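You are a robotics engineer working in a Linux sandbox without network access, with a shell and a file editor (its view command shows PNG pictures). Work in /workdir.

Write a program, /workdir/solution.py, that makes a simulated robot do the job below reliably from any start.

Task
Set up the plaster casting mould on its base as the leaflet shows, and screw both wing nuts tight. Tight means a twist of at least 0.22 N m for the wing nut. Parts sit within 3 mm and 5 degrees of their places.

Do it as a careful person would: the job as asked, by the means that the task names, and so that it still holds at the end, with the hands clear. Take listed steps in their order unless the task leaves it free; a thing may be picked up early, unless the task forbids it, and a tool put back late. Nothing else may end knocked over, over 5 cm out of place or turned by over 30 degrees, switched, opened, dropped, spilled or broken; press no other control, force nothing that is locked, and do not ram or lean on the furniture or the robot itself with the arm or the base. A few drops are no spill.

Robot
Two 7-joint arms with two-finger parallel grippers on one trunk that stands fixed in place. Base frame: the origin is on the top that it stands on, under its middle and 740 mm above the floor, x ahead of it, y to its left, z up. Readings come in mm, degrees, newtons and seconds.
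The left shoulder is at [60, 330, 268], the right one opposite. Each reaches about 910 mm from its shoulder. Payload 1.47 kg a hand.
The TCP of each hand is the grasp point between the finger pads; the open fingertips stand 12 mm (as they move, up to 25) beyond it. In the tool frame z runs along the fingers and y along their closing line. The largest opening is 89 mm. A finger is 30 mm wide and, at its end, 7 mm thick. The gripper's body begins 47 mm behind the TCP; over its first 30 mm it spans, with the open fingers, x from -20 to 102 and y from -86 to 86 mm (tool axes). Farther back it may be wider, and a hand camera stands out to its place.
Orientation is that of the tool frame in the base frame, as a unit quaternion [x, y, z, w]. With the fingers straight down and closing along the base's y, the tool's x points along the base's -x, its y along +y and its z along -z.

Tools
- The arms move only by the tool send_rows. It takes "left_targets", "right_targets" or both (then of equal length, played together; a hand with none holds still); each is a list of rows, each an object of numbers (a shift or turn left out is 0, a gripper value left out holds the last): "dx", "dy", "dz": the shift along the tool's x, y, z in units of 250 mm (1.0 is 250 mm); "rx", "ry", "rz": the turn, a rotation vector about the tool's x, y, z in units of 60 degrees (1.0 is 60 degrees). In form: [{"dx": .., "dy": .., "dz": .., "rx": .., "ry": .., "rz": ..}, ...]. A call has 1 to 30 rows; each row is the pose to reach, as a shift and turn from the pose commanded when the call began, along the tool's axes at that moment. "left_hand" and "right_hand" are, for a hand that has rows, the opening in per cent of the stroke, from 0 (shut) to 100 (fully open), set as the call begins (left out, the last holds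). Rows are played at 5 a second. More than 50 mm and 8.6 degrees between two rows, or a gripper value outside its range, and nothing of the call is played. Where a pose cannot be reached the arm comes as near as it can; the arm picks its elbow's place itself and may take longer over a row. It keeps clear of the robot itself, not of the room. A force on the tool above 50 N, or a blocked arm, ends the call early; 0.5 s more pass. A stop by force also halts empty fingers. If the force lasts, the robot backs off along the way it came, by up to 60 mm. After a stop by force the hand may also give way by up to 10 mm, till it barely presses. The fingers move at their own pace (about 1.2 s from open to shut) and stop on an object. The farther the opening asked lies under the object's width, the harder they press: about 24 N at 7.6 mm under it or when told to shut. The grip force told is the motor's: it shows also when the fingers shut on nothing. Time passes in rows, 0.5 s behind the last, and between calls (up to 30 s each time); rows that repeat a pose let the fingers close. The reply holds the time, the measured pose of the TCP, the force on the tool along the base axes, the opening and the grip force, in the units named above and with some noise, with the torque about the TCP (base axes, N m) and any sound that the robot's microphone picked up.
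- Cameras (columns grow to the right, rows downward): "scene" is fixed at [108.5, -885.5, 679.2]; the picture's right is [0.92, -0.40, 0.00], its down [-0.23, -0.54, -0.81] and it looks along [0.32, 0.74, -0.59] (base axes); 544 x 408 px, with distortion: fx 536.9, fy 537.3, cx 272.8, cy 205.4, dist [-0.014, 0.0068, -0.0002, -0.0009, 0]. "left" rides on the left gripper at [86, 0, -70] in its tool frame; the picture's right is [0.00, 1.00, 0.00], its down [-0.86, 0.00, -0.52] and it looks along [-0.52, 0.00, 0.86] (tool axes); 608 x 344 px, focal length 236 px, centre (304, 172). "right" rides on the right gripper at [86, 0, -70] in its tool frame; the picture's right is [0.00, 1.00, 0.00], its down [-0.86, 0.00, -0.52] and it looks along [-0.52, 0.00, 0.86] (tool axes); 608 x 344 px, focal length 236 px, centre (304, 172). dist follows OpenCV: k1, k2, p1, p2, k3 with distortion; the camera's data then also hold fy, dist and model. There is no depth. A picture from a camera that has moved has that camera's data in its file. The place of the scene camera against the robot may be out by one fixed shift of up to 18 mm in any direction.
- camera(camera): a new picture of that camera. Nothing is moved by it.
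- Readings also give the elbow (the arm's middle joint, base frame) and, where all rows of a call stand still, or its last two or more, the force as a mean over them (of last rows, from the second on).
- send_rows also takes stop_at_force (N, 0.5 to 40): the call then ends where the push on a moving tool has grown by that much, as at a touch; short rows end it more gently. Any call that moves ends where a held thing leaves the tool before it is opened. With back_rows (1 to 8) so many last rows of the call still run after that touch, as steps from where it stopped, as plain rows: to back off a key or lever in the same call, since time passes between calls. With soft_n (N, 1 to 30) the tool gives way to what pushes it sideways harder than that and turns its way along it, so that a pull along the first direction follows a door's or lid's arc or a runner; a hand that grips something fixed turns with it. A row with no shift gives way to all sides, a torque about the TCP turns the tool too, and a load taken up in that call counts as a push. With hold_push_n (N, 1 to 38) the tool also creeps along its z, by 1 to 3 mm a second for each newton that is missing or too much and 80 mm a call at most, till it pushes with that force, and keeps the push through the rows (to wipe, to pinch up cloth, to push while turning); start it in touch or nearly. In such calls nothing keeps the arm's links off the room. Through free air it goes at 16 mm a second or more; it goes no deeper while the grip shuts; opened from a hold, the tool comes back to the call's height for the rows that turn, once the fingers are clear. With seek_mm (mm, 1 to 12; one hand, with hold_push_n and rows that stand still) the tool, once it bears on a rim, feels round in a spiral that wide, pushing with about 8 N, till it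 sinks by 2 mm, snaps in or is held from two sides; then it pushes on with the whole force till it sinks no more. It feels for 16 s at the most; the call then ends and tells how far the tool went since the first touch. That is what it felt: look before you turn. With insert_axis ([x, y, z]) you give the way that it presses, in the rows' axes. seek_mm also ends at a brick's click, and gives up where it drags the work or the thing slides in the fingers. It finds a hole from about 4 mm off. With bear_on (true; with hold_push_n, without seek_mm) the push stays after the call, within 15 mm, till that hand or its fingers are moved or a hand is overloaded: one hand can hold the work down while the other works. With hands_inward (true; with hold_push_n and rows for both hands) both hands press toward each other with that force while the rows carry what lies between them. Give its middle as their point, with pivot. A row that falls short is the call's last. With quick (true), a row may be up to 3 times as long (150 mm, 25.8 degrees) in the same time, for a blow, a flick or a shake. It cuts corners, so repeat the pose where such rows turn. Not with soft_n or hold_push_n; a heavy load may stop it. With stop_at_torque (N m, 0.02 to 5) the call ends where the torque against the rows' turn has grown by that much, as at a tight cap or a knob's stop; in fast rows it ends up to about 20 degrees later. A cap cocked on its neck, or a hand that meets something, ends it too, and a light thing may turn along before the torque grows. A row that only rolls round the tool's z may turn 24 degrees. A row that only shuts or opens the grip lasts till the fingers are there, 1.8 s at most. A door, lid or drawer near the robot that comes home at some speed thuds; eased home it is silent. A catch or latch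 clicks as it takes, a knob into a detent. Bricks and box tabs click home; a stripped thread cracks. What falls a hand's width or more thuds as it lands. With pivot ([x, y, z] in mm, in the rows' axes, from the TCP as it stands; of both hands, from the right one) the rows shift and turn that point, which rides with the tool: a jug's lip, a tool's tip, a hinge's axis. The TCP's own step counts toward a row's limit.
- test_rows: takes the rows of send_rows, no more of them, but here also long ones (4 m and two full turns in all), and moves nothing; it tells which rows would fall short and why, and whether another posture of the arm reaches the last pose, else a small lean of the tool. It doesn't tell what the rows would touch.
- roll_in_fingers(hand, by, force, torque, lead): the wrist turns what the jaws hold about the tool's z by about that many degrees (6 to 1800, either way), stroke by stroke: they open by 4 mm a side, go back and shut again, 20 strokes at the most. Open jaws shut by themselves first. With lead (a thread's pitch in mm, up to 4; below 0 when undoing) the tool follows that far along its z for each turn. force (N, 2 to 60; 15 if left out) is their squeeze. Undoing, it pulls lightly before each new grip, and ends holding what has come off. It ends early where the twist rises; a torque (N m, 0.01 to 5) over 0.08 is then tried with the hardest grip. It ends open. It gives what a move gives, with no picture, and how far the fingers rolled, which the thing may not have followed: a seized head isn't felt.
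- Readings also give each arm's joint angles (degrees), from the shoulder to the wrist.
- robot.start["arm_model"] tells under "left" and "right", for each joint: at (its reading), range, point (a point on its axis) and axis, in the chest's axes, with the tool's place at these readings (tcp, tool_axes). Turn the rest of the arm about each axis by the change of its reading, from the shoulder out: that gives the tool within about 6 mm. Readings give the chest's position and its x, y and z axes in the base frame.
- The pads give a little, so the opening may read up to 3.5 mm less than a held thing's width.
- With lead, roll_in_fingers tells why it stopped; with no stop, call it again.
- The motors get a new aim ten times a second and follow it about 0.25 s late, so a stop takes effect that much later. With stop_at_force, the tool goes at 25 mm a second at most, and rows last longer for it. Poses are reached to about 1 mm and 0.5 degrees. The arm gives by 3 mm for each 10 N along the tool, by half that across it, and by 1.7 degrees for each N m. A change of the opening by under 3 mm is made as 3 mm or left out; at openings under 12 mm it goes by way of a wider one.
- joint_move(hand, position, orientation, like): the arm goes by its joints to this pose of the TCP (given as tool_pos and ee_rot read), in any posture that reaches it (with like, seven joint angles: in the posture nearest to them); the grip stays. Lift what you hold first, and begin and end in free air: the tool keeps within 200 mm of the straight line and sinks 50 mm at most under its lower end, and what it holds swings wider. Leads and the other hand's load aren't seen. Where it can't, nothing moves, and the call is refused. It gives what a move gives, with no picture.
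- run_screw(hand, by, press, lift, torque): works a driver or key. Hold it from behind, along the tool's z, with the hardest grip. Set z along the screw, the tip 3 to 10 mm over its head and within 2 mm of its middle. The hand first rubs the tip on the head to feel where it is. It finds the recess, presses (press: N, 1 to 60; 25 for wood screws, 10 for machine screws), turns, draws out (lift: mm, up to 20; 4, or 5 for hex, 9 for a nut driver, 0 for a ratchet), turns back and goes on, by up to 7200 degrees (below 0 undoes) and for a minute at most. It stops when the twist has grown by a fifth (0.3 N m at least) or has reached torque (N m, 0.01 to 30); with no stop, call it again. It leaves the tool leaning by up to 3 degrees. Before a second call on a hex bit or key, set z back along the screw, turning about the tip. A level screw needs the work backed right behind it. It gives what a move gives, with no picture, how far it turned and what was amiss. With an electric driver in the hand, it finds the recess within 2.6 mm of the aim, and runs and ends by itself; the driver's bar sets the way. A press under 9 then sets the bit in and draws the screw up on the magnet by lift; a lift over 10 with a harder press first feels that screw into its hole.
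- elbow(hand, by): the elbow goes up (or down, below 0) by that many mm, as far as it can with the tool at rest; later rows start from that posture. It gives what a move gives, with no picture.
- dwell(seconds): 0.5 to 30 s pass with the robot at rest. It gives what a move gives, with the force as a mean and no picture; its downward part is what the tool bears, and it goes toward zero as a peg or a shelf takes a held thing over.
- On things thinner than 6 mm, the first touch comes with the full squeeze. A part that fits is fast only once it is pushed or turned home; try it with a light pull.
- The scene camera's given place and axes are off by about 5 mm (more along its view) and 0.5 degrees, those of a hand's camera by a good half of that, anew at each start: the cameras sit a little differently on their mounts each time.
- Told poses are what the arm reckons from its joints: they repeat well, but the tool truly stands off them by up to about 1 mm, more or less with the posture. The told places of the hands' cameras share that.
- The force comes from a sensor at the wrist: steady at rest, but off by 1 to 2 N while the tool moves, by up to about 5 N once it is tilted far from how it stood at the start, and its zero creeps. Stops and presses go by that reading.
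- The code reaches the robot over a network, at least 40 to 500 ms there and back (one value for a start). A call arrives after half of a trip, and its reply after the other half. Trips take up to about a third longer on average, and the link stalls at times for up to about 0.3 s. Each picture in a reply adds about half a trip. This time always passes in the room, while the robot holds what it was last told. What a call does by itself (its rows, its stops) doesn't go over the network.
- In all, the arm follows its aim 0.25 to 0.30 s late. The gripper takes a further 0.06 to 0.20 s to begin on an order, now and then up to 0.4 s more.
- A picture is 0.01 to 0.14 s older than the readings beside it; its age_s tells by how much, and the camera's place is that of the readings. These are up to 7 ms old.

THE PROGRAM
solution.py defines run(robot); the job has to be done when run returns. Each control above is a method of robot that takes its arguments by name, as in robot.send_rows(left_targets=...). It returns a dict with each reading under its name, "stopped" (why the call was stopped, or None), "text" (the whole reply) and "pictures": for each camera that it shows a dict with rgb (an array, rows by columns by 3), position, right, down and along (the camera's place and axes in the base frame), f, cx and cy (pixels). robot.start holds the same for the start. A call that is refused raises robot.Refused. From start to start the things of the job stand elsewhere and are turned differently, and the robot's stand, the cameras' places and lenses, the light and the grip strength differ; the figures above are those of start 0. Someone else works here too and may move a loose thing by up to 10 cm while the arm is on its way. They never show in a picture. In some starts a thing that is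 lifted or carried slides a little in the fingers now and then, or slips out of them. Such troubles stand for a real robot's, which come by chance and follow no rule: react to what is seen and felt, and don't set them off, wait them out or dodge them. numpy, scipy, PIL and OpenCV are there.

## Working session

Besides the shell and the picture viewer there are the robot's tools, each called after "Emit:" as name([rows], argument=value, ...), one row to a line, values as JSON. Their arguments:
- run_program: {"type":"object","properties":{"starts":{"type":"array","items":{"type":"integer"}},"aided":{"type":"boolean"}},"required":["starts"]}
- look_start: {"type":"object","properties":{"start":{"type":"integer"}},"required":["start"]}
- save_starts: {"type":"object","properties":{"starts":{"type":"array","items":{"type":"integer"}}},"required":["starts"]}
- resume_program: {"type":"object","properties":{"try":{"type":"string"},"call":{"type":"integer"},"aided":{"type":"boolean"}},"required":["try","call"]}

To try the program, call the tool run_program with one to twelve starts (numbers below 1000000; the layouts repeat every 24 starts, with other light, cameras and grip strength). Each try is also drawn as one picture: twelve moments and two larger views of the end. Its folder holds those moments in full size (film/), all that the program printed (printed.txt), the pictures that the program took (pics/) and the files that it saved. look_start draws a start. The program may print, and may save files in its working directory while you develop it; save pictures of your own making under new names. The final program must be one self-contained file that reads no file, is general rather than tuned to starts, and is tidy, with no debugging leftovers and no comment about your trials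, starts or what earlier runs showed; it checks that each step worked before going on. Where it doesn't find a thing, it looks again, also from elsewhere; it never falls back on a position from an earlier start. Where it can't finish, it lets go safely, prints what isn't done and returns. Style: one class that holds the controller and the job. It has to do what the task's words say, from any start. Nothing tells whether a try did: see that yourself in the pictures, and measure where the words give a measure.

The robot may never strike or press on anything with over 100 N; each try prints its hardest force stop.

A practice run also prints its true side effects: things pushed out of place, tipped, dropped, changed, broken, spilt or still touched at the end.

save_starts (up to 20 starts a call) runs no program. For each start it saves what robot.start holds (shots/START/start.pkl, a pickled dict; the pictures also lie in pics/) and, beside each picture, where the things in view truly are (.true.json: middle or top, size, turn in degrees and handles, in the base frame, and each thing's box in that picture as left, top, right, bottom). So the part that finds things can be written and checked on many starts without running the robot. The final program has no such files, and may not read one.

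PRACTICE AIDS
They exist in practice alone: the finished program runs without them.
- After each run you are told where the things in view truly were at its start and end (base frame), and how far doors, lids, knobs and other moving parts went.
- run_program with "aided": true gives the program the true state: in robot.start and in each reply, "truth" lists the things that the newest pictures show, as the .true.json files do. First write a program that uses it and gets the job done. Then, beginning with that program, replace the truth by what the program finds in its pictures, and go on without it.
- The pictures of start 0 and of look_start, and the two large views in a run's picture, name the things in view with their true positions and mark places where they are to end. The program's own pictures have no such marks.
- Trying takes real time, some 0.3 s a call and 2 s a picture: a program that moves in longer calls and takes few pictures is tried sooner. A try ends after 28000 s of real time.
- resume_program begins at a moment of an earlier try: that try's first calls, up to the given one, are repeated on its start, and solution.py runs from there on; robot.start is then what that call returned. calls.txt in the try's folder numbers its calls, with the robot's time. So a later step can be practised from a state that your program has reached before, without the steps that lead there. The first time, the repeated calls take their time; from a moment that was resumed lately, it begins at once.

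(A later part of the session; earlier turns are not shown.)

Emit:
run_program(starts=[525,528,536,537,538,539,540,541,542,543,544,545])

```text
start 525: the program ran to its end; ended at 1212 s after 551 calls; force stops 0; side effects: none; picture: runs/068_start525/film.png
truly, at the start (base frame, mm): mould base middle [254.0, -193.0, 44.0], turned -92.0 degrees; pink bead mould middle [432.0, 125.0, 10.0], turned -30.0 degrees; blue dentil mould middle [161.0, 77.0, 10.0], turned -4.0 degrees; long board middle [417.0, -215.0, 31.0], turned -90.0 degrees; long board middle [457.0, -215.0, 31.0], turned -90.0 degrees; long board middle [497.0, -215.0, 31.0], turned -90.0 degrees; end board middle [280.0, -404.0, 28.0], turned 0.0 degrees; clamp block middle [442.0, -424.0, 27.0], turned 131.0 degrees; end board middle [280.0, -446.0, 28.0], turned 0.0 degrees; clamp block middle [346.0, -498.0, 27.0], turned 141.0 degrees; wing nut middle [386.0, -64.0, 8.0], turned -55.0 degrees; wing nut middle [280.0, 10.0, 8.0], turned -109.0 degrees; mould leaflet middle [623.0, -227.0, 133.0], turned -91.0 degrees; dimmer knob middle [320.0, 190.0, 7.0], turned -90.0 degrees; dimmer knob middle [260.0, 190.0, 7.0], turned -90.0 degrees
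truly, at the end (base frame, mm): mould base middle [254.0, -190.0, 44.0], turned -93.0 degrees; pink bead mould middle [225.0, -188.0, 28.0], turned 87.0 degrees; blue dentil mould middle [283.0, -191.0, 28.0], turned 87.0 degrees; long board middle [254.0, -189.0, 38.0], turned -93.0 degrees; long board middle [196.0, -186.0, 38.0], turned 87.0 degrees; long board middle [312.0, -192.0, 38.0], turned -93.0 degrees; end board middle [251.0, -259.0, 40.0], turned -3.0 degrees; clamp block middle [249.0, -286.0, 45.0], turned 87.0 degrees; end board middle [257.0, -118.0, 40.0], turned 177.0 degrees; clamp block middle [259.0, -93.0, 45.0], turned -93.0 degrees; wing nut middle [248.0, -302.0, 82.0], turned -137.0 degrees; wing nut middle [260.0, -78.0, 82.0], turned -137.0 degrees; grid frame middle [363.0, 444.0, 4.0], turned -90.0 degrees; cover plate middle [447.0, 437.0, 10.0], turned -90.0 degrees; dimmer knob middle [320.0, 244.0, 7.0], turned -90.0 degrees; dimmer knob middle [320.0, 190.0, 7.0], turned -90.0 degrees
A wing nut is tight, at 0.39 N m.
A wing nut is tight, at 0.32 N m.
The mould is set up and both wing nuts are tight.

start 528: the program ran to its end; ended at 1421 s after 654 calls; force stops 0; side effects: none; picture: runs/068_start528/film.png
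truly, at the start (base frame, mm): mould base middle [244.0, -127.0, 44.0], turned -79.0 degrees; pink bead mould middle [373.0, 98.0, 10.0], turned 2.0 degrees; blue dentil mould middle [120.0, 146.0, 10.0], turned -155.0 degrees; long board middle [417.0, -115.0, 31.0], turned -90.0 degrees; long board middle [457.0, -115.0, 31.0], turned -90.0 degrees; long board middle [497.0, -115.0, 31.0], turned -90.0 degrees; end board middle [280.0, -304.0, 28.0], turned 0.0 degrees; clamp block middle [469.0, -309.0, 27.0], turned -38.0 degrees; end board middle [280.0, -346.0, 28.0], turned 0.0 degrees; clamp block middle [443.0, -389.0, 27.0], turned -8.0 degrees; wing nut middle [448.0, 172.0, 8.0], turned 73.0 degrees; wing nut middle [522.0, 135.0, 8.0], turned 73.0 degrees; mould leaflet middle [623.0, -127.0, 133.0], turned -90.0 degrees
truly, at the end (base frame, mm): mould base middle [243.0, -127.0, 44.0], turned -79.0 degrees; pink bead mould middle [215.0, -132.0, 28.0], turned -79.0 degrees; blue dentil mould middle [271.0, -121.0, 28.0], turned 100.0 degrees; long board middle [300.0, -115.0, 38.0], turned -79.0 degrees; long board middle [186.0, -137.0, 38.0], turned 101.0 degrees; long board middle [243.0, -126.0, 38.0], turned -79.0 degrees; end board middle [256.0, -196.0, 40.0], turned 11.0 degrees; clamp block middle [262.0, -222.0, 45.0], turned 101.0 degrees; end board middle [230.0, -56.0, 40.0], turned 11.0 degrees; clamp block middle [225.0, -32.0, 45.0], turned -80.0 degrees; wing nut middle [222.0, -17.0, 82.0], turned -87.0 degrees; wing nut middle [264.0, -237.0, 82.0], turned -66.0 degrees; dimmer knob middle [320.0, 344.0, 7.0], turned -90.0 degrees; dimmer knob middle [260.0, 344.0, 7.0], turned -90.0 degrees; dimmer knob middle [320.0, 290.0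, 7.0], turned -90.0 degrees; dimmer knob middle [260.0, 290.0, 7.0], turned -90.0 degrees
Setback: the wing nut slipped out of the fingers
Setback: the wing nut slipped out of the fingers
A wing nut is tight, at 0.35 N m.
Setback: the wing nut slipped out of the fingers
Setback: the wing nut slipped out of the fingers
A wing nut is tight, at 0.39 N m.
The mould is set up and both wing nuts are tight.

start 536: the program ran to its end; ended at 1203 s after 612 calls; force stops 0; side effects: none; picture: runs/068_start536/film.png
truly, at the start (base frame, mm): mould base middle [273.0, -283.0, 44.0], turned -91.0 degrees; pink bead mould middle [469.0, -56.0, 10.0], turned 107.0 degrees; blue dentil mould middle [224.0, -21.0, 10.0], turned -25.0 degrees; long board middle [417.0, -265.0, 31.0], turned -90.0 degrees; long board middle [457.0, -265.0, 31.0], turned -90.0 degrees; long board middle [497.0, -265.0, 31.0], turned -90.0 degrees; end board middle [280.0, -454.0, 28.0], turned 0.0 degrees; end board middle [280.0, -496.0, 28.0], turned 0.0 degrees; clamp block middle [481.0, -499.0, 27.0], turned -140.0 degrees; wing nut middle [298.0, 69.0, 8.0], turned -43.0 degrees; wing nut middle [357.0, 63.0, 8.0], turned -129.0 degrees; mould leaflet middle [624.0, -265.0, 133.0], turned -90.0 degrees; dimmer knob middle [320.0, 140.0, 7.0], turned -90.0 degrees; dimmer knob middle [260.0, 140.0, 7.0], turned -90.0 degrees; dimmer knob middle [320.0, 194.0, 7.0], turned -90.0 degrees; dimmer knob middle [260.0, 194.0, 7.0], turned -90.0 degrees
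truly, at the end (base frame, mm): mould base middle [272.0, -282.0, 44.0], turned -93.0 degrees; pink bead mould middle [244.0, -280.0, 28.0], turned -92.0 degrees; blue dentil mould middle [302.0, -282.0, 28.0], turned -92.0 degrees; long board middle [330.0, -284.0, 38.0], turned 88.0 degrees; long board middle [215.0, -279.0, 38.0], turned -92.0 degrees; long board middle [273.0, -281.0, 38.0], turned -92.0 degrees; end board middle [270.0, -351.0, 40.0], turned -2.0 degrees; clamp block middle [268.0, -378.0, 45.0], turned 87.0 degrees; end board middle [276.0, -210.0, 40.0], turned -3.0 degrees; clamp block middle [277.0, -185.0, 45.0], turned -92.0 degrees; wing nut middle [267.0, -394.0, 82.0], turned 166.0 degrees; wing nut middle [277.0, -170.0, 82.0], turned 43.0 degrees; grid frame middle [363.0, 394.0, 4.0], turned -90.0 degrees; cover plate middle [447.0, 387.0, 10.0], turned -90.0 degrees; dimmer knob middle [320.0, 194.0, 7.0], turned -90.0 degrees; dimmer knob middle [260.0, 194.0, 7.0], turned -90.0 degrees
Setback: the long board doesn't go into its place
A wing nut is tight, at 0.35 N m.
A wing nut is tight, at 0.37 N m.
The mould is set up and both wing nuts are tight.

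start 537: the program ran to its end; ended at 1050 s after 528 calls; force stops 0; side effects: none; picture: runs/068_start537/film.png
truly, at the start (base frame, mm): mould base middle [219.0, -106.0, 44.0], turned 163.0 degrees; pink bead mould middle [249.0, 72.0, 10.0], turned 8.0 degrees; blue dentil mould middle [187.0, 220.0, 10.0], turned 89.0 degrees; long board middle [417.0, -115.0, 31.0], turned -90.0 degrees; long board middle [457.0, -115.0, 31.0], turned -90.0 degrees; long board middle [497.0, -115.0, 31.0], turned -90.0 degrees; end board middle [280.0, -304.0, 28.0], turned 0.0 degrees; clamp block middle [431.0, -298.0, 27.0], turned -32.0 degrees; end board middle [280.0, -346.0, 28.0], turned 0.0 degrees; clamp block middle [412.0, -388.0, 27.0], turned 159.0 degrees; wing nut middle [427.0, 30.0, 8.0], turned 93.0 degrees; wing nut middle [464.0, 143.0, 8.0], turned -134.0 degrees; mould leaflet middle [618.0, -92.0, 133.0], turned -88.0 degrees
truly, at the end (base frame, mm): mould base middle [218.0, -106.0, 44.0], turned 163.0 degrees; pink bead mould middle [209.0, -134.0, 28.0], turned 162.0 degrees; blue dentil mould middle [226.0, -79.0, 28.0], turned 162.0 degrees; long board middle [200.0, -161.0, 38.0], turned 162.0 degrees; long board middle [235.0, -50.0, 38.0], turned -18.0 degrees; long board middle [217.0, -106.0, 38.0], turned -18.0 degrees; end board middle [284.0, -127.0, 40.0], turned -108.0 degrees; clamp block middle [309.0, -134.0, 45.0], turned 163.0 degrees; end board middle [151.0, -84.0, 40.0], turned 72.0 degrees; clamp block middle [126.0, -76.0, 45.0], turned -18.0 degrees; wing nut middle [111.0, -72.0, 82.0], turned -19.0 degrees; wing nut middle [325.0, -140.0, 82.0], turned 59.0 degrees; dimmer knob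 middle [260.0, 290.0, 7.0], turned -90.0 degrees; grid frame middle [363.0, 544.0, 4.0], turned -90.0 degrees; cover plate middle [447.0, 537.0, 10.0], turned -90.0 degrees; switch leaflet middle [624.0, 540.0, 133.0], turned -90.0 degrees
A wing nut is tight, at 0.34 N m.
A wing nut is tight, at 0.39 N m.
The mould is set up and both wing nuts are tight.

start 538: the program ran to its end; ended at 1035 s after 546 calls; force stops 0; side effects: none; picture: runs/068_start538/film.png
truly, at the start (base frame, mm): mould base middle [272.0, -316.0, 44.0], turned -87.0 degrees; pink bead mould middle [360.0, -91.0, 10.0], turned 174.0 degrees; blue dentil mould middle [208.0, -39.0, 10.0], turned -171.0 degrees; long board middle [417.0, -315.0, 31.0], turned -90.0 degrees; long board middle [457.0, -315.0, 31.0], turned -90.0 degrees; long board middle [497.0, -315.0, 31.0], turned -90.0 degrees; end board middle [280.0, -504.0, 28.0], turned 0.0 degrees; clamp block middle [472.0, -588.0, 27.0], turned 24.0 degrees; end board middle [280.0, -546.0, 28.0], turned 0.0 degrees; clamp block middle [417.0, -518.0, 27.0], turned 165.0 degrees; wing nut middle [374.0, 44.0, 8.0], turned 119.0 degrees; wing nut middle [276.0, 38.0, 8.0], turned -122.0 degrees; dimmer knob middle [320.0, 90.0, 7.0], turned -90.0 degrees; dimmer knob middle [260.0, 90.0, 7.0], turned -90.0 degrees; dimmer knob middle [320.0, 144.0, 7.0], turned -90.0 degrees; dimmer knob middle [260.0, 144.0, 7.0], turned -90.0 degrees
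truly, at the end (base frame, mm): mould base middle [273.0, -319.0, 44.0], turned -88.0 degrees; pink bead mould middle [245.0, -319.0, 28.0], turned 92.0 degrees; blue dentil mould middle [303.0, -317.0, 28.0], turned 92.0 degrees; long board middle [331.0, -316.0, 38.0], turned -88.0 degrees; long board middle [215.0, -320.0, 38.0], turned 92.0 degrees; long board middle [273.0, -318.0, 38.0], turned -88.0 degrees; end board middle [271.0, -247.0, 40.0], turned 2.0 degrees; clamp block middle [276.0, -415.0, 45.0], turned 92.0 degrees; end board middle [276.0, -388.0, 40.0], turned -178.0 degrees; clamp block middle [269.0, -222.0, 45.0], turned -88.0 degrees; wing nut middle [277.0, -430.0, 82.0], turned 49.0 degrees; wing nut middle [269.0, -207.0, 82.0], turned 47.0 degrees; grid frame middle [363.0, 344.0, 4.0], turned -90.0 degrees; cover plate middle [447.0, 337.0, 10.0], turned -90.0 degrees; switch leaflet middle [624.0, 340.0, 133.0], turned -90.0 degrees; dimmer knob middle [320.0, 144.0, 7.0], turned -90.0 degrees
A wing nut is tight, at 0.37 N m.
A wing nut is tight, at 0.38 N m.
The mould is set up and both wing nuts are tight.

start 539: the program ran to its end; ended at 1416 s after 692 calls; force stops 0; side effects: none; picture: runs/068_start539/film.png
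truly, at the start (base frame, mm): mould base middle [218.0, -80.0, 44.0], turned -10.0 degrees; pink bead mould middle [334.0, 84.0, 10.0], turned -5.0 degrees; blue dentil mould middle [239.0, 193.0, 10.0], turned 142.0 degrees; long board middle [417.0, -115.0, 31.0], turned -90.0 degrees; long board middle [457.0, -115.0, 31.0], turned -90.0 degrees; long board middle [497.0, -115.0, 31.0], turned -90.0 degrees; end board middle [280.0, -304.0, 28.0], turned 0.0 degrees; clamp block middle [422.0, -325.0, 27.0], turned -157.0 degrees; end board middle [280.0, -346.0, 28.0], turned 0.0 degrees; clamp block middle [389.0, -394.0, 27.0], turned 48.0 degrees; wing nut middle [380.0, 185.0, 8.0], turned -90.0 degrees; wing nut middle [458.0, 90.0, 8.0], turned -11.0 degrees; mould leaflet middle [620.0, -95.0, 133.0], turned -90.0 degrees; dimmer knob middle [320.0, 290.0, 7.0], turned -90.0 degrees
truly, at the end (base frame, mm): mould base middle [217.0, -78.0, 44.0], turned -10.0 degrees; pink bead mould middle [211.0, -106.0, 28.0], turned -10.0 degrees; blue dentil mould middle [222.0, -48.0, 28.0], turned 170.0 degrees; long board middle [228.0, -20.0, 38.0], turned -10.0 degrees; long board middle [207.0, -134.0, 38.0], turned 170.0 degrees; long board middle [217.0, -77.0, 38.0], turned -10.0 degrees; end board middle [286.0, -89.0, 40.0], turned 80.0 degrees; clamp block middle [122.0, -60.0, 45.0], turned -11.0 degrees; end board middle [148.0, -64.0, 40.0], turned 80.0 degrees; clamp block middle [312.0, -94.0, 45.0], turned 170.0 degrees; wing nut middle [327.0, -98.0, 82.0], turned 126.0 degrees; wing nut middle [106.0, -58.0, 82.0], turned 165.0 degrees; dimmer knob middle [320.0, 344.0, 7.0], turned -90.0 degrees; dimmer knob middle [260.0, 344.0, 7.0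], turned -90.0 degrees; dimmer knob middle [320.0, 290.0, 7.0], turned -90.0 degrees; dimmer knob middle [260.0, 290.0, 7.0], turned -90.0 degrees
Setback: the end board slipped out of the fingers
Setback: the end board doesn't go into its place
Setback: the wing nut slipped out of the fingers
A wing nut is tight, at 0.35 N m.
A wing nut is tight, at 0.31 N m.
The mould is set up and both wing nuts are tight.

start 540: the program ran to its end; ended at 1016 s after 533 calls; force stops 0; side effects: none; picture: runs/068_start540/film.png
truly, at the start (base frame, mm): mould base middle [238.0, -119.0, 44.0], turned -95.0 degrees; pink bead mould middle [278.0, 67.0, 10.0], turned -2.0 degrees; blue dentil mould middle [225.0, 188.0, 10.0], turned 167.0 degrees; long board middle [417.0, -115.0, 31.0], turned -90.0 degrees; long board middle [457.0, -115.0, 31.0], turned -90.0 degrees; long board middle [497.0, -115.0, 31.0], turned -90.0 degrees; end board middle [280.0, -304.0, 28.0], turned 0.0 degrees; clamp block middle [379.0, -397.0, 27.0], turned 124.0 degrees; end board middle [280.0, -346.0, 28.0], turned 0.0 degrees; clamp block middle [452.0, -249.0, 27.0], turned 163.0 degrees; wing nut middle [484.0, 117.0, 8.0], turned 160.0 degrees; wing nut middle [419.0, 33.0, 8.0], turned 124.0 degrees; mould leaflet middle [624.0, -115.0, 133.0], turned -90.0 degrees
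truly, at the end (base frame, mm): mould base middle [240.0, -118.0, 44.0], turned -95.0 degrees; pink bead mould middle [211.0, -116.0, 28.0], turned 85.0 degrees; blue dentil mould middle [269.0, -121.0, 28.0], turned 85.0 degrees; long board middle [297.0, -123.0, 38.0], turned -95.0 degrees; long board middle [182.0, -112.0, 38.0], turned -95.0 degrees; long board middle [240.0, -117.0, 38.0], turned -95.0 degrees; end board middle [233.0, -188.0, 40.0], turned -5.0 degrees; clamp block middle [231.0, -214.0, 45.0], turned 84.0 degrees; end board middle [246.0, -47.0, 40.0], turned -5.0 degrees; clamp block middle [249.0, -22.0, 45.0], turned -95.0 degrees; wing nut middle [250.0, -7.0, 82.0], turned -81.0 degrees; wing nut middle [229.0, -230.0, 82.0], turned -82.0 degrees; dimmer knob middle [320.0, 344.0, 7.0], turned -90.0 degrees; dimmer knob middle [260.0, 344.0, 7.0], turned -90.0 degrees; dimmer knob middle [260.0, 290.0, 7.0], turned -90.0 degrees; grid frame middle [363.0, 544.0, 4.0], turned -90.0 degrees
A wing nut is tight, at 0.47 N m.
A wing nut is tight, at 0.36 N m.
The mould is set up and both wing nuts are tight.

start 541: the program ran to its end; ended at 1205 s after 564 calls; force stops 0; side effects: none; picture: runs/068_start541/film.png
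truly, at the start (base frame, mm): mould base middle [257.0, -169.0, 44.0], turned 109.0 degrees; pink bead mould middle [265.0, 27.0, 10.0], turned 0.0 degrees; blue dentil mould middle [141.0, 140.0, 10.0], turned 108.0 degrees; long board middle [417.0, -165.0, 31.0], turned -90.0 degrees; long board middle [457.0, -165.0, 31.0], turned -90.0 degrees; long board middle [497.0, -165.0, 31.0], turned -90.0 degrees; end board middle [280.0, -354.0, 28.0], turned 0.0 degrees; clamp block middle [438.0, -306.0, 27.0], turned 170.0 degrees; end board middle [280.0, -396.0, 28.0], turned 0.0 degrees; clamp block middle [406.0, -436.0, 27.0], turned -166.0 degrees; wing nut middle [426.0, 82.0, 8.0], turned 21.0 degrees; wing nut middle [455.0, 196.0, 8.0], turned 13.0 degrees; mould leaflet middle [622.0, -164.0, 133.0], turned -89.0 degrees; dimmer knob middle [320.0, 240.0, 7.0], turned -90.0 degrees; dimmer knob middle [320.0, 294.0, 7.0], turned -90.0 degrees
truly, at the end (base frame, mm): mould base middle [257.0, -179.0, 44.0], turned 109.0 degrees; pink bead mould middle [230.0, -188.0, 28.0], turned 109.0 degrees; blue dentil mould middle [285.0, -170.0, 28.0], turned 109.0 degrees; long board middle [257.0, -178.0, 38.0], turned -71.0 degrees; long board middle [202.0, -197.0, 38.0], turned -71.0 degrees; long board middle [312.0, -160.0, 38.0], turned -71.0 degrees; end board middle [235.0, -111.0, 40.0], turned 19.0 degrees; clamp block middle [227.0, -87.0, 45.0], turned -71.0 degrees; end board middle [280.0, -245.0, 40.0], turned 19.0 degrees; clamp block middle [288.0, -270.0, 45.0], turned 109.0 degrees; wing nut middle [292.0, -285.0, 82.0], turned 108.0 degrees; wing nut middle [221.0, -73.0, 82.0], turned 46.0 degrees; dimmer knob middle [320.0, 294.0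, 7.0], turned -90.0 degrees; grid frame middle [363.0, 494.0, 4.0], turned -90.0 degrees; cover plate middle [447.0, 487.0, 10.0], turned -90.0 degrees; dimmer knob middle [320.0, 240.0, 7.0], turned -90.0 degrees
A wing nut is tight, at 0.40 N m.
A wing nut is tight, at 0.30 N m.
The mould is set up and both wing nuts are tight.

start 542: the program ran to its end; ended at 1276 s after 651 calls; force stops 0; side effects: none; picture: runs/068_start542/film.png
truly, at the start (base frame, mm): mould base middle [294.0, -255.0, 44.0], turned -92.0 degrees; pink bead mould middle [278.0, -50.0, 10.0], turned 6.0 degrees; blue dentil mould middle [163.0, 82.0, 10.0], turned -170.0 degrees; long board middle [417.0, -265.0, 31.0], turned -90.0 degrees; long board middle [457.0, -265.0, 31.0], turned -90.0 degrees; long board middle [497.0, -265.0, 31.0], turned -90.0 degrees; end board middle [280.0, -454.0, 28.0], turned 0.0 degrees; clamp block middle [411.0, -453.0, 27.0], turned 21.0 degrees; end board middle [280.0, -496.0, 28.0], turned 0.0 degrees; clamp block middle [471.0, -523.0, 27.0], turned -129.0 degrees; wing nut middle [411.0, -47.0, 8.0], turned 162.0 degrees; mould leaflet middle [624.0, -265.0, 133.0], turned -90.0 degrees; dimmer knob middle [320.0, 140.0, 7.0], turned -90.0 degrees; dimmer knob middle [260.0, 140.0, 7.0], turned -90.0 degrees; dimmer knob middle [320.0, 194.0, 7.0], turned -90.0 degrees; dimmer knob middle [260.0, 194.0, 7.0], turned -90.0 degrees
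truly, at the end (base frame, mm): mould base middle [295.0, -255.0, 44.0], turned -92.0 degrees; pink bead mould middle [266.0, -254.0, 28.0], turned 88.0 degrees; blue dentil mould middle [324.0, -256.0, 28.0], turned 88.0 degrees; long board middle [237.0, -253.0, 38.0], turned 88.0 degrees; long board middle [353.0, -257.0, 38.0], turned -92.0 degrees; long board middle [295.0, -255.0, 38.0], turned -92.0 degrees; end board middle [298.0, -185.0, 40.0], turned -2.0 degrees; clamp block middle [298.0, -159.0, 45.0], turned -92.0 degrees; end board middle [293.0, -326.0, 40.0], turned 178.0 degrees; clamp block middle [292.0, -351.0, 45.0], turned 88.0 degrees; wing nut middle [299.0, -143.0, 82.0], turned 139.0 degrees; wing nut middle [290.0, -367.0, 82.0], turned 44.0 degrees; grid frame middle [363.0, 394.0, 4.0], turned -90.0 degrees; cover plate middle [447.0, 387.0, 10.0], turned -90.0 degrees; switch leaflet middle [624.0, 390.0, 133.0], turned -90.0 degrees
A wing nut is tight, at 0.33 N m.
Setback: something is in the hand's way
Setback: no grip on the wing nut is within reach
Setback: no grip on the wing nut is within reach
Setback: no grip on the wing nut is within reach
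A wing nut is tight, at 0.30 N m.
The mould is set up and both wing nuts are tight.

start 543: the program ran to its end; ended at 1084 s after 562 calls; force stops 0; side effects: none; picture: runs/068_start543/film.png
truly, at the start (base frame, mm): mould base middle [222.0, -137.0, 44.0], turned -177.0 degrees; pink bead mould middle [350.0, 104.0, 10.0], turned 6.0 degrees; blue dentil mould middle [55.0, 107.0, 10.0], turned -163.0 degrees; long board middle [417.0, -115.0, 31.0], turned -90.0 degrees; long board middle [457.0, -115.0, 31.0], turned -90.0 degrees; long board middle [497.0, -115.0, 31.0], turned -90.0 degrees; end board middle [280.0, -304.0, 28.0], turned 0.0 degrees; clamp block middle [338.0, -397.0, 27.0], turned -145.0 degrees; end board middle [280.0, -346.0, 28.0], turned 0.0 degrees; clamp block middle [434.0, -386.0, 27.0], turned 167.0 degrees; wing nut middle [490.0, 21.0, 8.0], turned 106.0 degrees; wing nut middle [384.0, 33.0, 8.0], turned 41.0 degrees; mould leaflet middle [623.0, -108.0, 133.0], turned -91.0 degrees
truly, at the end (base frame, mm): mould base middle [222.0, -137.0, 44.0], turned -177.0 degrees; pink bead mould middle [220.0, -108.0, 28.0], turned 3.0 degrees; blue dentil mould middle [224.0, -166.0, 28.0], turned -177.0 degrees; long board middle [223.0, -137.0, 38.0], turned 3.0 degrees; long board middle [220.0, -79.0, 38.0], turned -177.0 degrees; long board middle [225.0, -195.0, 38.0], turned -177.0 degrees; end board middle [152.0, -140.0, 40.0], turned 93.0 degrees; clamp block middle [319.0, -132.0, 45.0], turned -177.0 degrees; end board middle [294.0, -134.0, 40.0], turned -87.0 degrees; clamp block middle [126.0, -141.0, 45.0], turned 2.0 degrees; wing nut middle [334.0, -132.0, 82.0], turned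 21.0 degrees; wing nut middle [110.0, -142.0, 82.0], turned 138.0 degrees; dimmer knob middle [320.0, 344.0, 7.0], turned -90.0 degrees; dimmer knob middle [260.0, 344.0, 7.0], turned -90.0 degrees; dimmer knob middle [320.0, 290.0, 7.0], turned -90.0 degrees; dimmer knob middle [260.0, 290.0, 7.0], turned -90.0 degrees
A wing nut is tight, at 0.40 N m.
A wing nut is tight, at 0.31 N m.
The mould is set up and both wing nuts are tight.

start 544: the program ran to its end; ended at 1343 s after 659 calls; force stops 0; side effects: none; picture: runs/068_start544/film.png
truly, at the start (base frame, mm): mould base middle [226.0, -114.0, 44.0], turned 179.0 degrees; pink bead mould middle [415.0, 201.0, 10.0], turned -155.0 degrees; blue dentil mould middle [256.0, 152.0, 10.0], turned 7.0 degrees; long board middle [417.0, -115.0, 31.0], turned -90.0 degrees; long board middle [457.0, -115.0, 31.0], turned -90.0 degrees; long board middle [497.0, -115.0, 31.0], turned -90.0 degrees; end board middle [280.0, -304.0, 28.0], turned 0.0 degrees; clamp block middle [457.0, -256.0, 27.0], turned 143.0 degrees; end board middle [280.0, -346.0, 28.0], turned 0.0 degrees; clamp block middle [448.0, -410.0, 27.0], turned 17.0 degrees; wing nut middle [447.0, 22.0, 8.0], turned -158.0 degrees; wing nut middle [88.0, 165.0, 8.0], turned 120.0 degrees; mould leaflet middle [624.0, -115.0, 133.0], turned -90.0 degrees
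truly, at the end (base frame, mm): mould base middle [226.0, -115.0, 44.0], turned 179.0 degrees; pink bead mould middle [226.0, -143.0, 28.0], turned 180.0 degrees; blue dentil mould middle [227.0, -86.0, 28.0], turned 180.0 degrees; long board middle [226.0, -173.0, 38.0], turned 0.0 degrees; long board middle [227.0, -57.0, 38.0], turned 0.0 degrees; long board middle [227.0, -115.0, 38.0], turned 180.0 degrees; end board middle [157.0, -115.0, 40.0], turned -91.0 degrees; clamp block middle [129.0, -114.0, 45.0], turned 0.0 degrees; end board middle [297.0, -115.0, 40.0], turned -91.0 degrees; clamp block middle [323.0, -115.0, 45.0], turned 179.0 degrees; wing nut middle [114.0, -114.0, 82.0], turned -43.0 degrees; wing nut middle [338.0, -116.0, 82.0], turned 138.0 degrees; dimmer knob middle [320.0, 344.0, 7.0], turned -90.0 degrees; dimmer knob middle [260.0, 344.0, 7.0], turned -90.0 degrees; dimmer knob middle [320.0, 290.0, 7.0], turned -90.0 degrees; dimmer knob middle [260.0, 290.0, 7.0], turned -90.0 degrees
Setback: the pink mould slipped out of the fingers
Setback: the pink mould slipped out of the fingers
Setback: the end board slipped out of the fingers
A wing nut is tight, at 0.35 N m.
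A wing nut is tight, at 0.39 N m.
The mould is set up and both wing nuts are tight.

start 545: the program ran to its end; ended at 1248 s after 552 calls; force stops 0; side effects: none; picture: runs/068_start545/film.png
truly, at the start (base frame, mm): mould base middle [269.0, -321.0, 44.0], turned -94.0 degrees; pink bead mould middle [307.0, -116.0, 10.0], turned 2.0 degrees; blue dentil mould middle [221.0, -6.0, 10.0], turned 124.0 degrees; long board middle [417.0, -315.0, 31.0], turned -90.0 degrees; long board middle [457.0, -315.0, 31.0], turned -90.0 degrees; long board middle [497.0, -315.0, 31.0], turned -90.0 degrees; end board middle [280.0, -504.0, 28.0], turned 0.0 degrees; clamp block middle [435.0, -457.0, 27.0], turned 161.0 degrees; end board middle [280.0, -546.0, 28.0], turned 0.0 degrees; clamp block middle [412.0, -528.0, 27.0], turned -157.0 degrees; wing nut middle [413.0, -77.0, 8.0], turned 41.0 degrees; wing nut middle [409.0, -154.0, 8.0], turned 7.0 degrees; mould leaflet middle [624.0, -315.0, 133.0], turned -90.0 degrees; dimmer knob middle [320.0, 90.0, 7.0], turned -90.0 degrees; dimmer knob middle [320.0, 144.0, 7.0], turned -90.0 degrees; switch leaflet middle [624.0, 340.0, 133.0], turned -90.0 degrees
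truly, at the end (base frame, mm): mould base middle [268.0, -323.0, 44.0], turned -95.0 degrees; pink bead mould middle [239.0, -320.0, 28.0], turned 85.0 degrees; blue dentil mould middle [297.0, -326.0, 28.0], turned 85.0 degrees; long board middle [326.0, -327.0, 38.0], turned -95.0 degrees; long board middle [210.0, -317.0, 38.0], turned -95.0 degrees; long board middle [268.0, -322.0, 38.0], turned -95.0 degrees; end board middle [274.0, -252.0, 40.0], turned -5.0 degrees; clamp block middle [276.0, -226.0, 45.0], turned -95.0 degrees; end board middle [262.0, -393.0, 40.0], turned 175.0 degrees; clamp block middle [260.0, -419.0, 45.0], turned 86.0 degrees; wing nut middle [259.0, -435.0, 82.0], turned -20.0 degrees; wing nut middle [278.0, -211.0, 82.0], turned 96.0 degrees; grid frame middle [363.0, 344.0, 4.0], turned -90.0 degrees; cover plate middle [447.0, 337.0, 10.0], turned -90.0 degrees; red switch middle [426.0, 552.0, 19.0], turned -90.0 degrees; orange indicator middle [426.0, 608.0, 19.0], turned -90.0 degrees
A wing nut is tight, at 0.36 N m.
A wing nut is tight, at 0.35 N m.
The mould is set up and both wing nuts are tight.
```

```bash
cd /workdir; md5sum solution.py final_066.py; wc -l solution.py; ls runs | tail -20; cat runs/068_start542/printed.txt
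```

```text
8e4f920cc90b550c22d791c9867df1a5  solution.py
8e4f920cc90b550c22d791c9867df1a5  final_066.py
1739 solution.py
065_start528
065_start529
065_start530
065_start531
065_start532
065_start533
065_start534
065_start535
068_start525
068_start528
068_start536
068_start537
068_start538
068_start539
068_start540
068_start541
068_start542
068_start543
068_start544
068_start545
A wing nut is tight, at 0.33 N m.
Setback: something is in the hand's way
Setback: no grip on the wing nut is within reach
Setback: no grip on the wing nut is within reach
Setback: no grip on the wing nut is within reach
A wing nut is tight, at 0.30 N m.
The mould is set up and both wing nuts are tight.
```

```bash
cd /workdir; ls runs/068_start542 runs/068_start542/pics | head -150; tail -120 runs/068_start542/calls.txt | cut -c1-220
```

```text
runs/068_start542:
calls.txt
film
film.png
pics
printed.txt
solution.py

runs/068_start542/pics:
000_left.json
000_left.png
000_right.json
000_right.png
000_scene.json
000_scene.png
004_left.json
004_left.png
006_left.json
006_left.png
009_left.json
009_left.png
013_right.json
013_right.png
015_right.json
015_right.png
017_right.json
017_right.png
020_right.json
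020_right.png
023_right.json
023_right.png
027_right.json
027_right.png
032_left.json
032_left.png
036_left.json
036_left.png
040_left.json
040_left.png
047_left.json
047_left.png
050_left.json
050_left.png
058_left.json
058_left.png
061_left.json
061_left.png
068_left.json
068_left.png
074_left.json
074_left.png
077_left.json
077_left.png
085_left.json
085_left.png
088_left.json
088_left.png
094_left.json
094_left.png
102_right.json
102_right.png
104_right.json
104_right.png
112_right.json
112_right.png
115_right.json
115_right.png
124_right.json
124_right.png
129_right.json
129_right.png
132_right.json
132_right.png
140_right.json
140_right.png
143_right.json
143_right.png
151_right.json
151_right.png
157_right.json
157_right.png
159_right.json
159_right.png
167_right.json
167_right.png
169_right.json
169_right.png
180_right.json
180_right.png
186_right.json
186_right.png
188_right.json
188_right.png
196_right.json
196_right.png
198_right.json
198_right.png
205_right.json
205_right.png
210_right.json
210_right.png
212_right.json
212_right.png
220_right.json
220_right.png
222_right.json
222_right.png
231_right.json
231_right.png
236_right.json
236_right.png
238_right.json
238_right.png
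246_right.json
246_right.png
248_right.json
248_right.png
254_right.json
254_right.png
259_right.json
259_right.png
261_right.json
261_right.png
269_right.json
269_right.png
271_right.json
271_right.png
279_right.json
279_right.png
287_right.json
287_right.png
290_right.json
290_right.png
297_right.json
297_right.png
299_right.json
299_right.png
308_right.json
308_right.png
310_right.json
310_right.png
317_right.json
317_right.png
320_right.json
320_right.png
421_right.json
421_right.png
436_right.json
436_right.png
469_right.json
531 1096.3 s send_rows
532 1097.8 s dwell
533 1098.9 s dwell
534 1099.9 s dwell
535 1101.0 s dwell
536 1102.0 s send_rows
537 1103.5 s dwell
538 1104.6 s dwell
539 1105.6 s dwell
540 1106.7 s dwell
541 1108.4 s send_rows
542 1110.0 s dwell
543 1111.0 s dwell
544 1112.1 s dwell
545 1113.1 s dwell
546 1114.1 s send_rows
547 1117.1 s send_rows
548 1119.7 s send_rows
549 1122.2 s send_rows
550 1123.0 s send_rows
551 1124.5 s send_rows
552 1127.5 s send_rows
553 1128.9 s send_rows
554 1131.3 s send_rows
555 1132.1 s send_rows
556 1133.7 s send_rows
557 1135.8 s send_rows
558 1137.2 s send_rows
559 1139.6 s send_rows
560 1140.4 s send_rows
561 1141.9 s send_rows
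562 1144.1 s send_rows
563 1145.5 s send_rows
564 1147.9 s send_rows
565 1148.6 s send_rows
566 1150.0 s send_rows
567 1152.2 s send_rows
568 1153.6 s send_rows
569 1156.0 s send_rows
570 1156.8 s send_rows
571 1158.1 s send_rows
572 1160.3 s send_rows
573 1161.7 s send_rows
574 1164.1 s send_rows
575 1164.8 s send_rows
576 1166.4 s send_rows
577 1168.6 s send_rows
578 1170.0 s send_rows
579 1172.4 s send_rows
580 1173.2 s send_rows
581 1174.7 s send_rows
582 1176.9 s send_rows
583 1178.3 s send_rows
584 1180.7 s send_rows
585 1181.5 s send_rows
586 1183.0 s send_rows
587 1185.2 s send_rows
588 1186.6 s send_rows
589 1189.0 s send_rows
590 1189.8 s send_rows
591 1191.3 s send_rows
592 1193.5 s send_rows
593 1194.9 s send_rows
594 1197.3 s send_rows
595 1198.1 s send_rows
596 1199.6 s send_rows
597 1201.8 s send_rows
598 1203.2 s send_rows
599 1205.6 s send_rows
600 1206.4 s send_rows
601 1207.9 s send_rows
602 1209.3 s send_rows
603 1210.8 s dwell
604 1211.9 s dwell
605 1213.0 s dwell
606 1214.0 s dwell
607 1215.0 s send_rows
608 1216.5 s dwell
609 1217.6 s dwell
610 1218.6 s dwell
611 1219.7 s dwell
612 1220.7 s send_rows
613 1222.2 s dwell
614 1223.2 s dwell
615 1224.3 s dwell
616 1225.3 s dwell
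617 1226.3 s send_rows
618 1227.9 s dwell
619 1229.0 s dwell
620 1230.0 s dwell
621 1231.0 s dwell
622 1232.0 s send_rows
623 1233.6 s dwell
624 1234.6 s dwell
625 1235.7 s dwell
626 1236.7 s dwell
627 1237.5 s send_rows
628 1239.0 s dwell
629 1240.1 s dwell
630 1241.2 s dwell
631 1242.2 s dwell
632 1243.6 s send_rows
633 1244.6 s send_rows
634 1244.6 s camera
635 1246.8 s send_rows
636 1249.0 s joint_move
637 1251.4 s joint_move
638 1252.9 s send_rows
639 1252.9 s camera
640 1255.3 s joint_move
641 1255.4 s camera
642 1257.5 s joint_move
643 1257.6 s camera
644 1259.4 s joint_move
645 1259.4 s camera
646 1261.2 s joint_move
647 1261.3 s camera
648 1263.6 s joint_move
649 1263.7 s camera
650 1275.8 s joint_move
```

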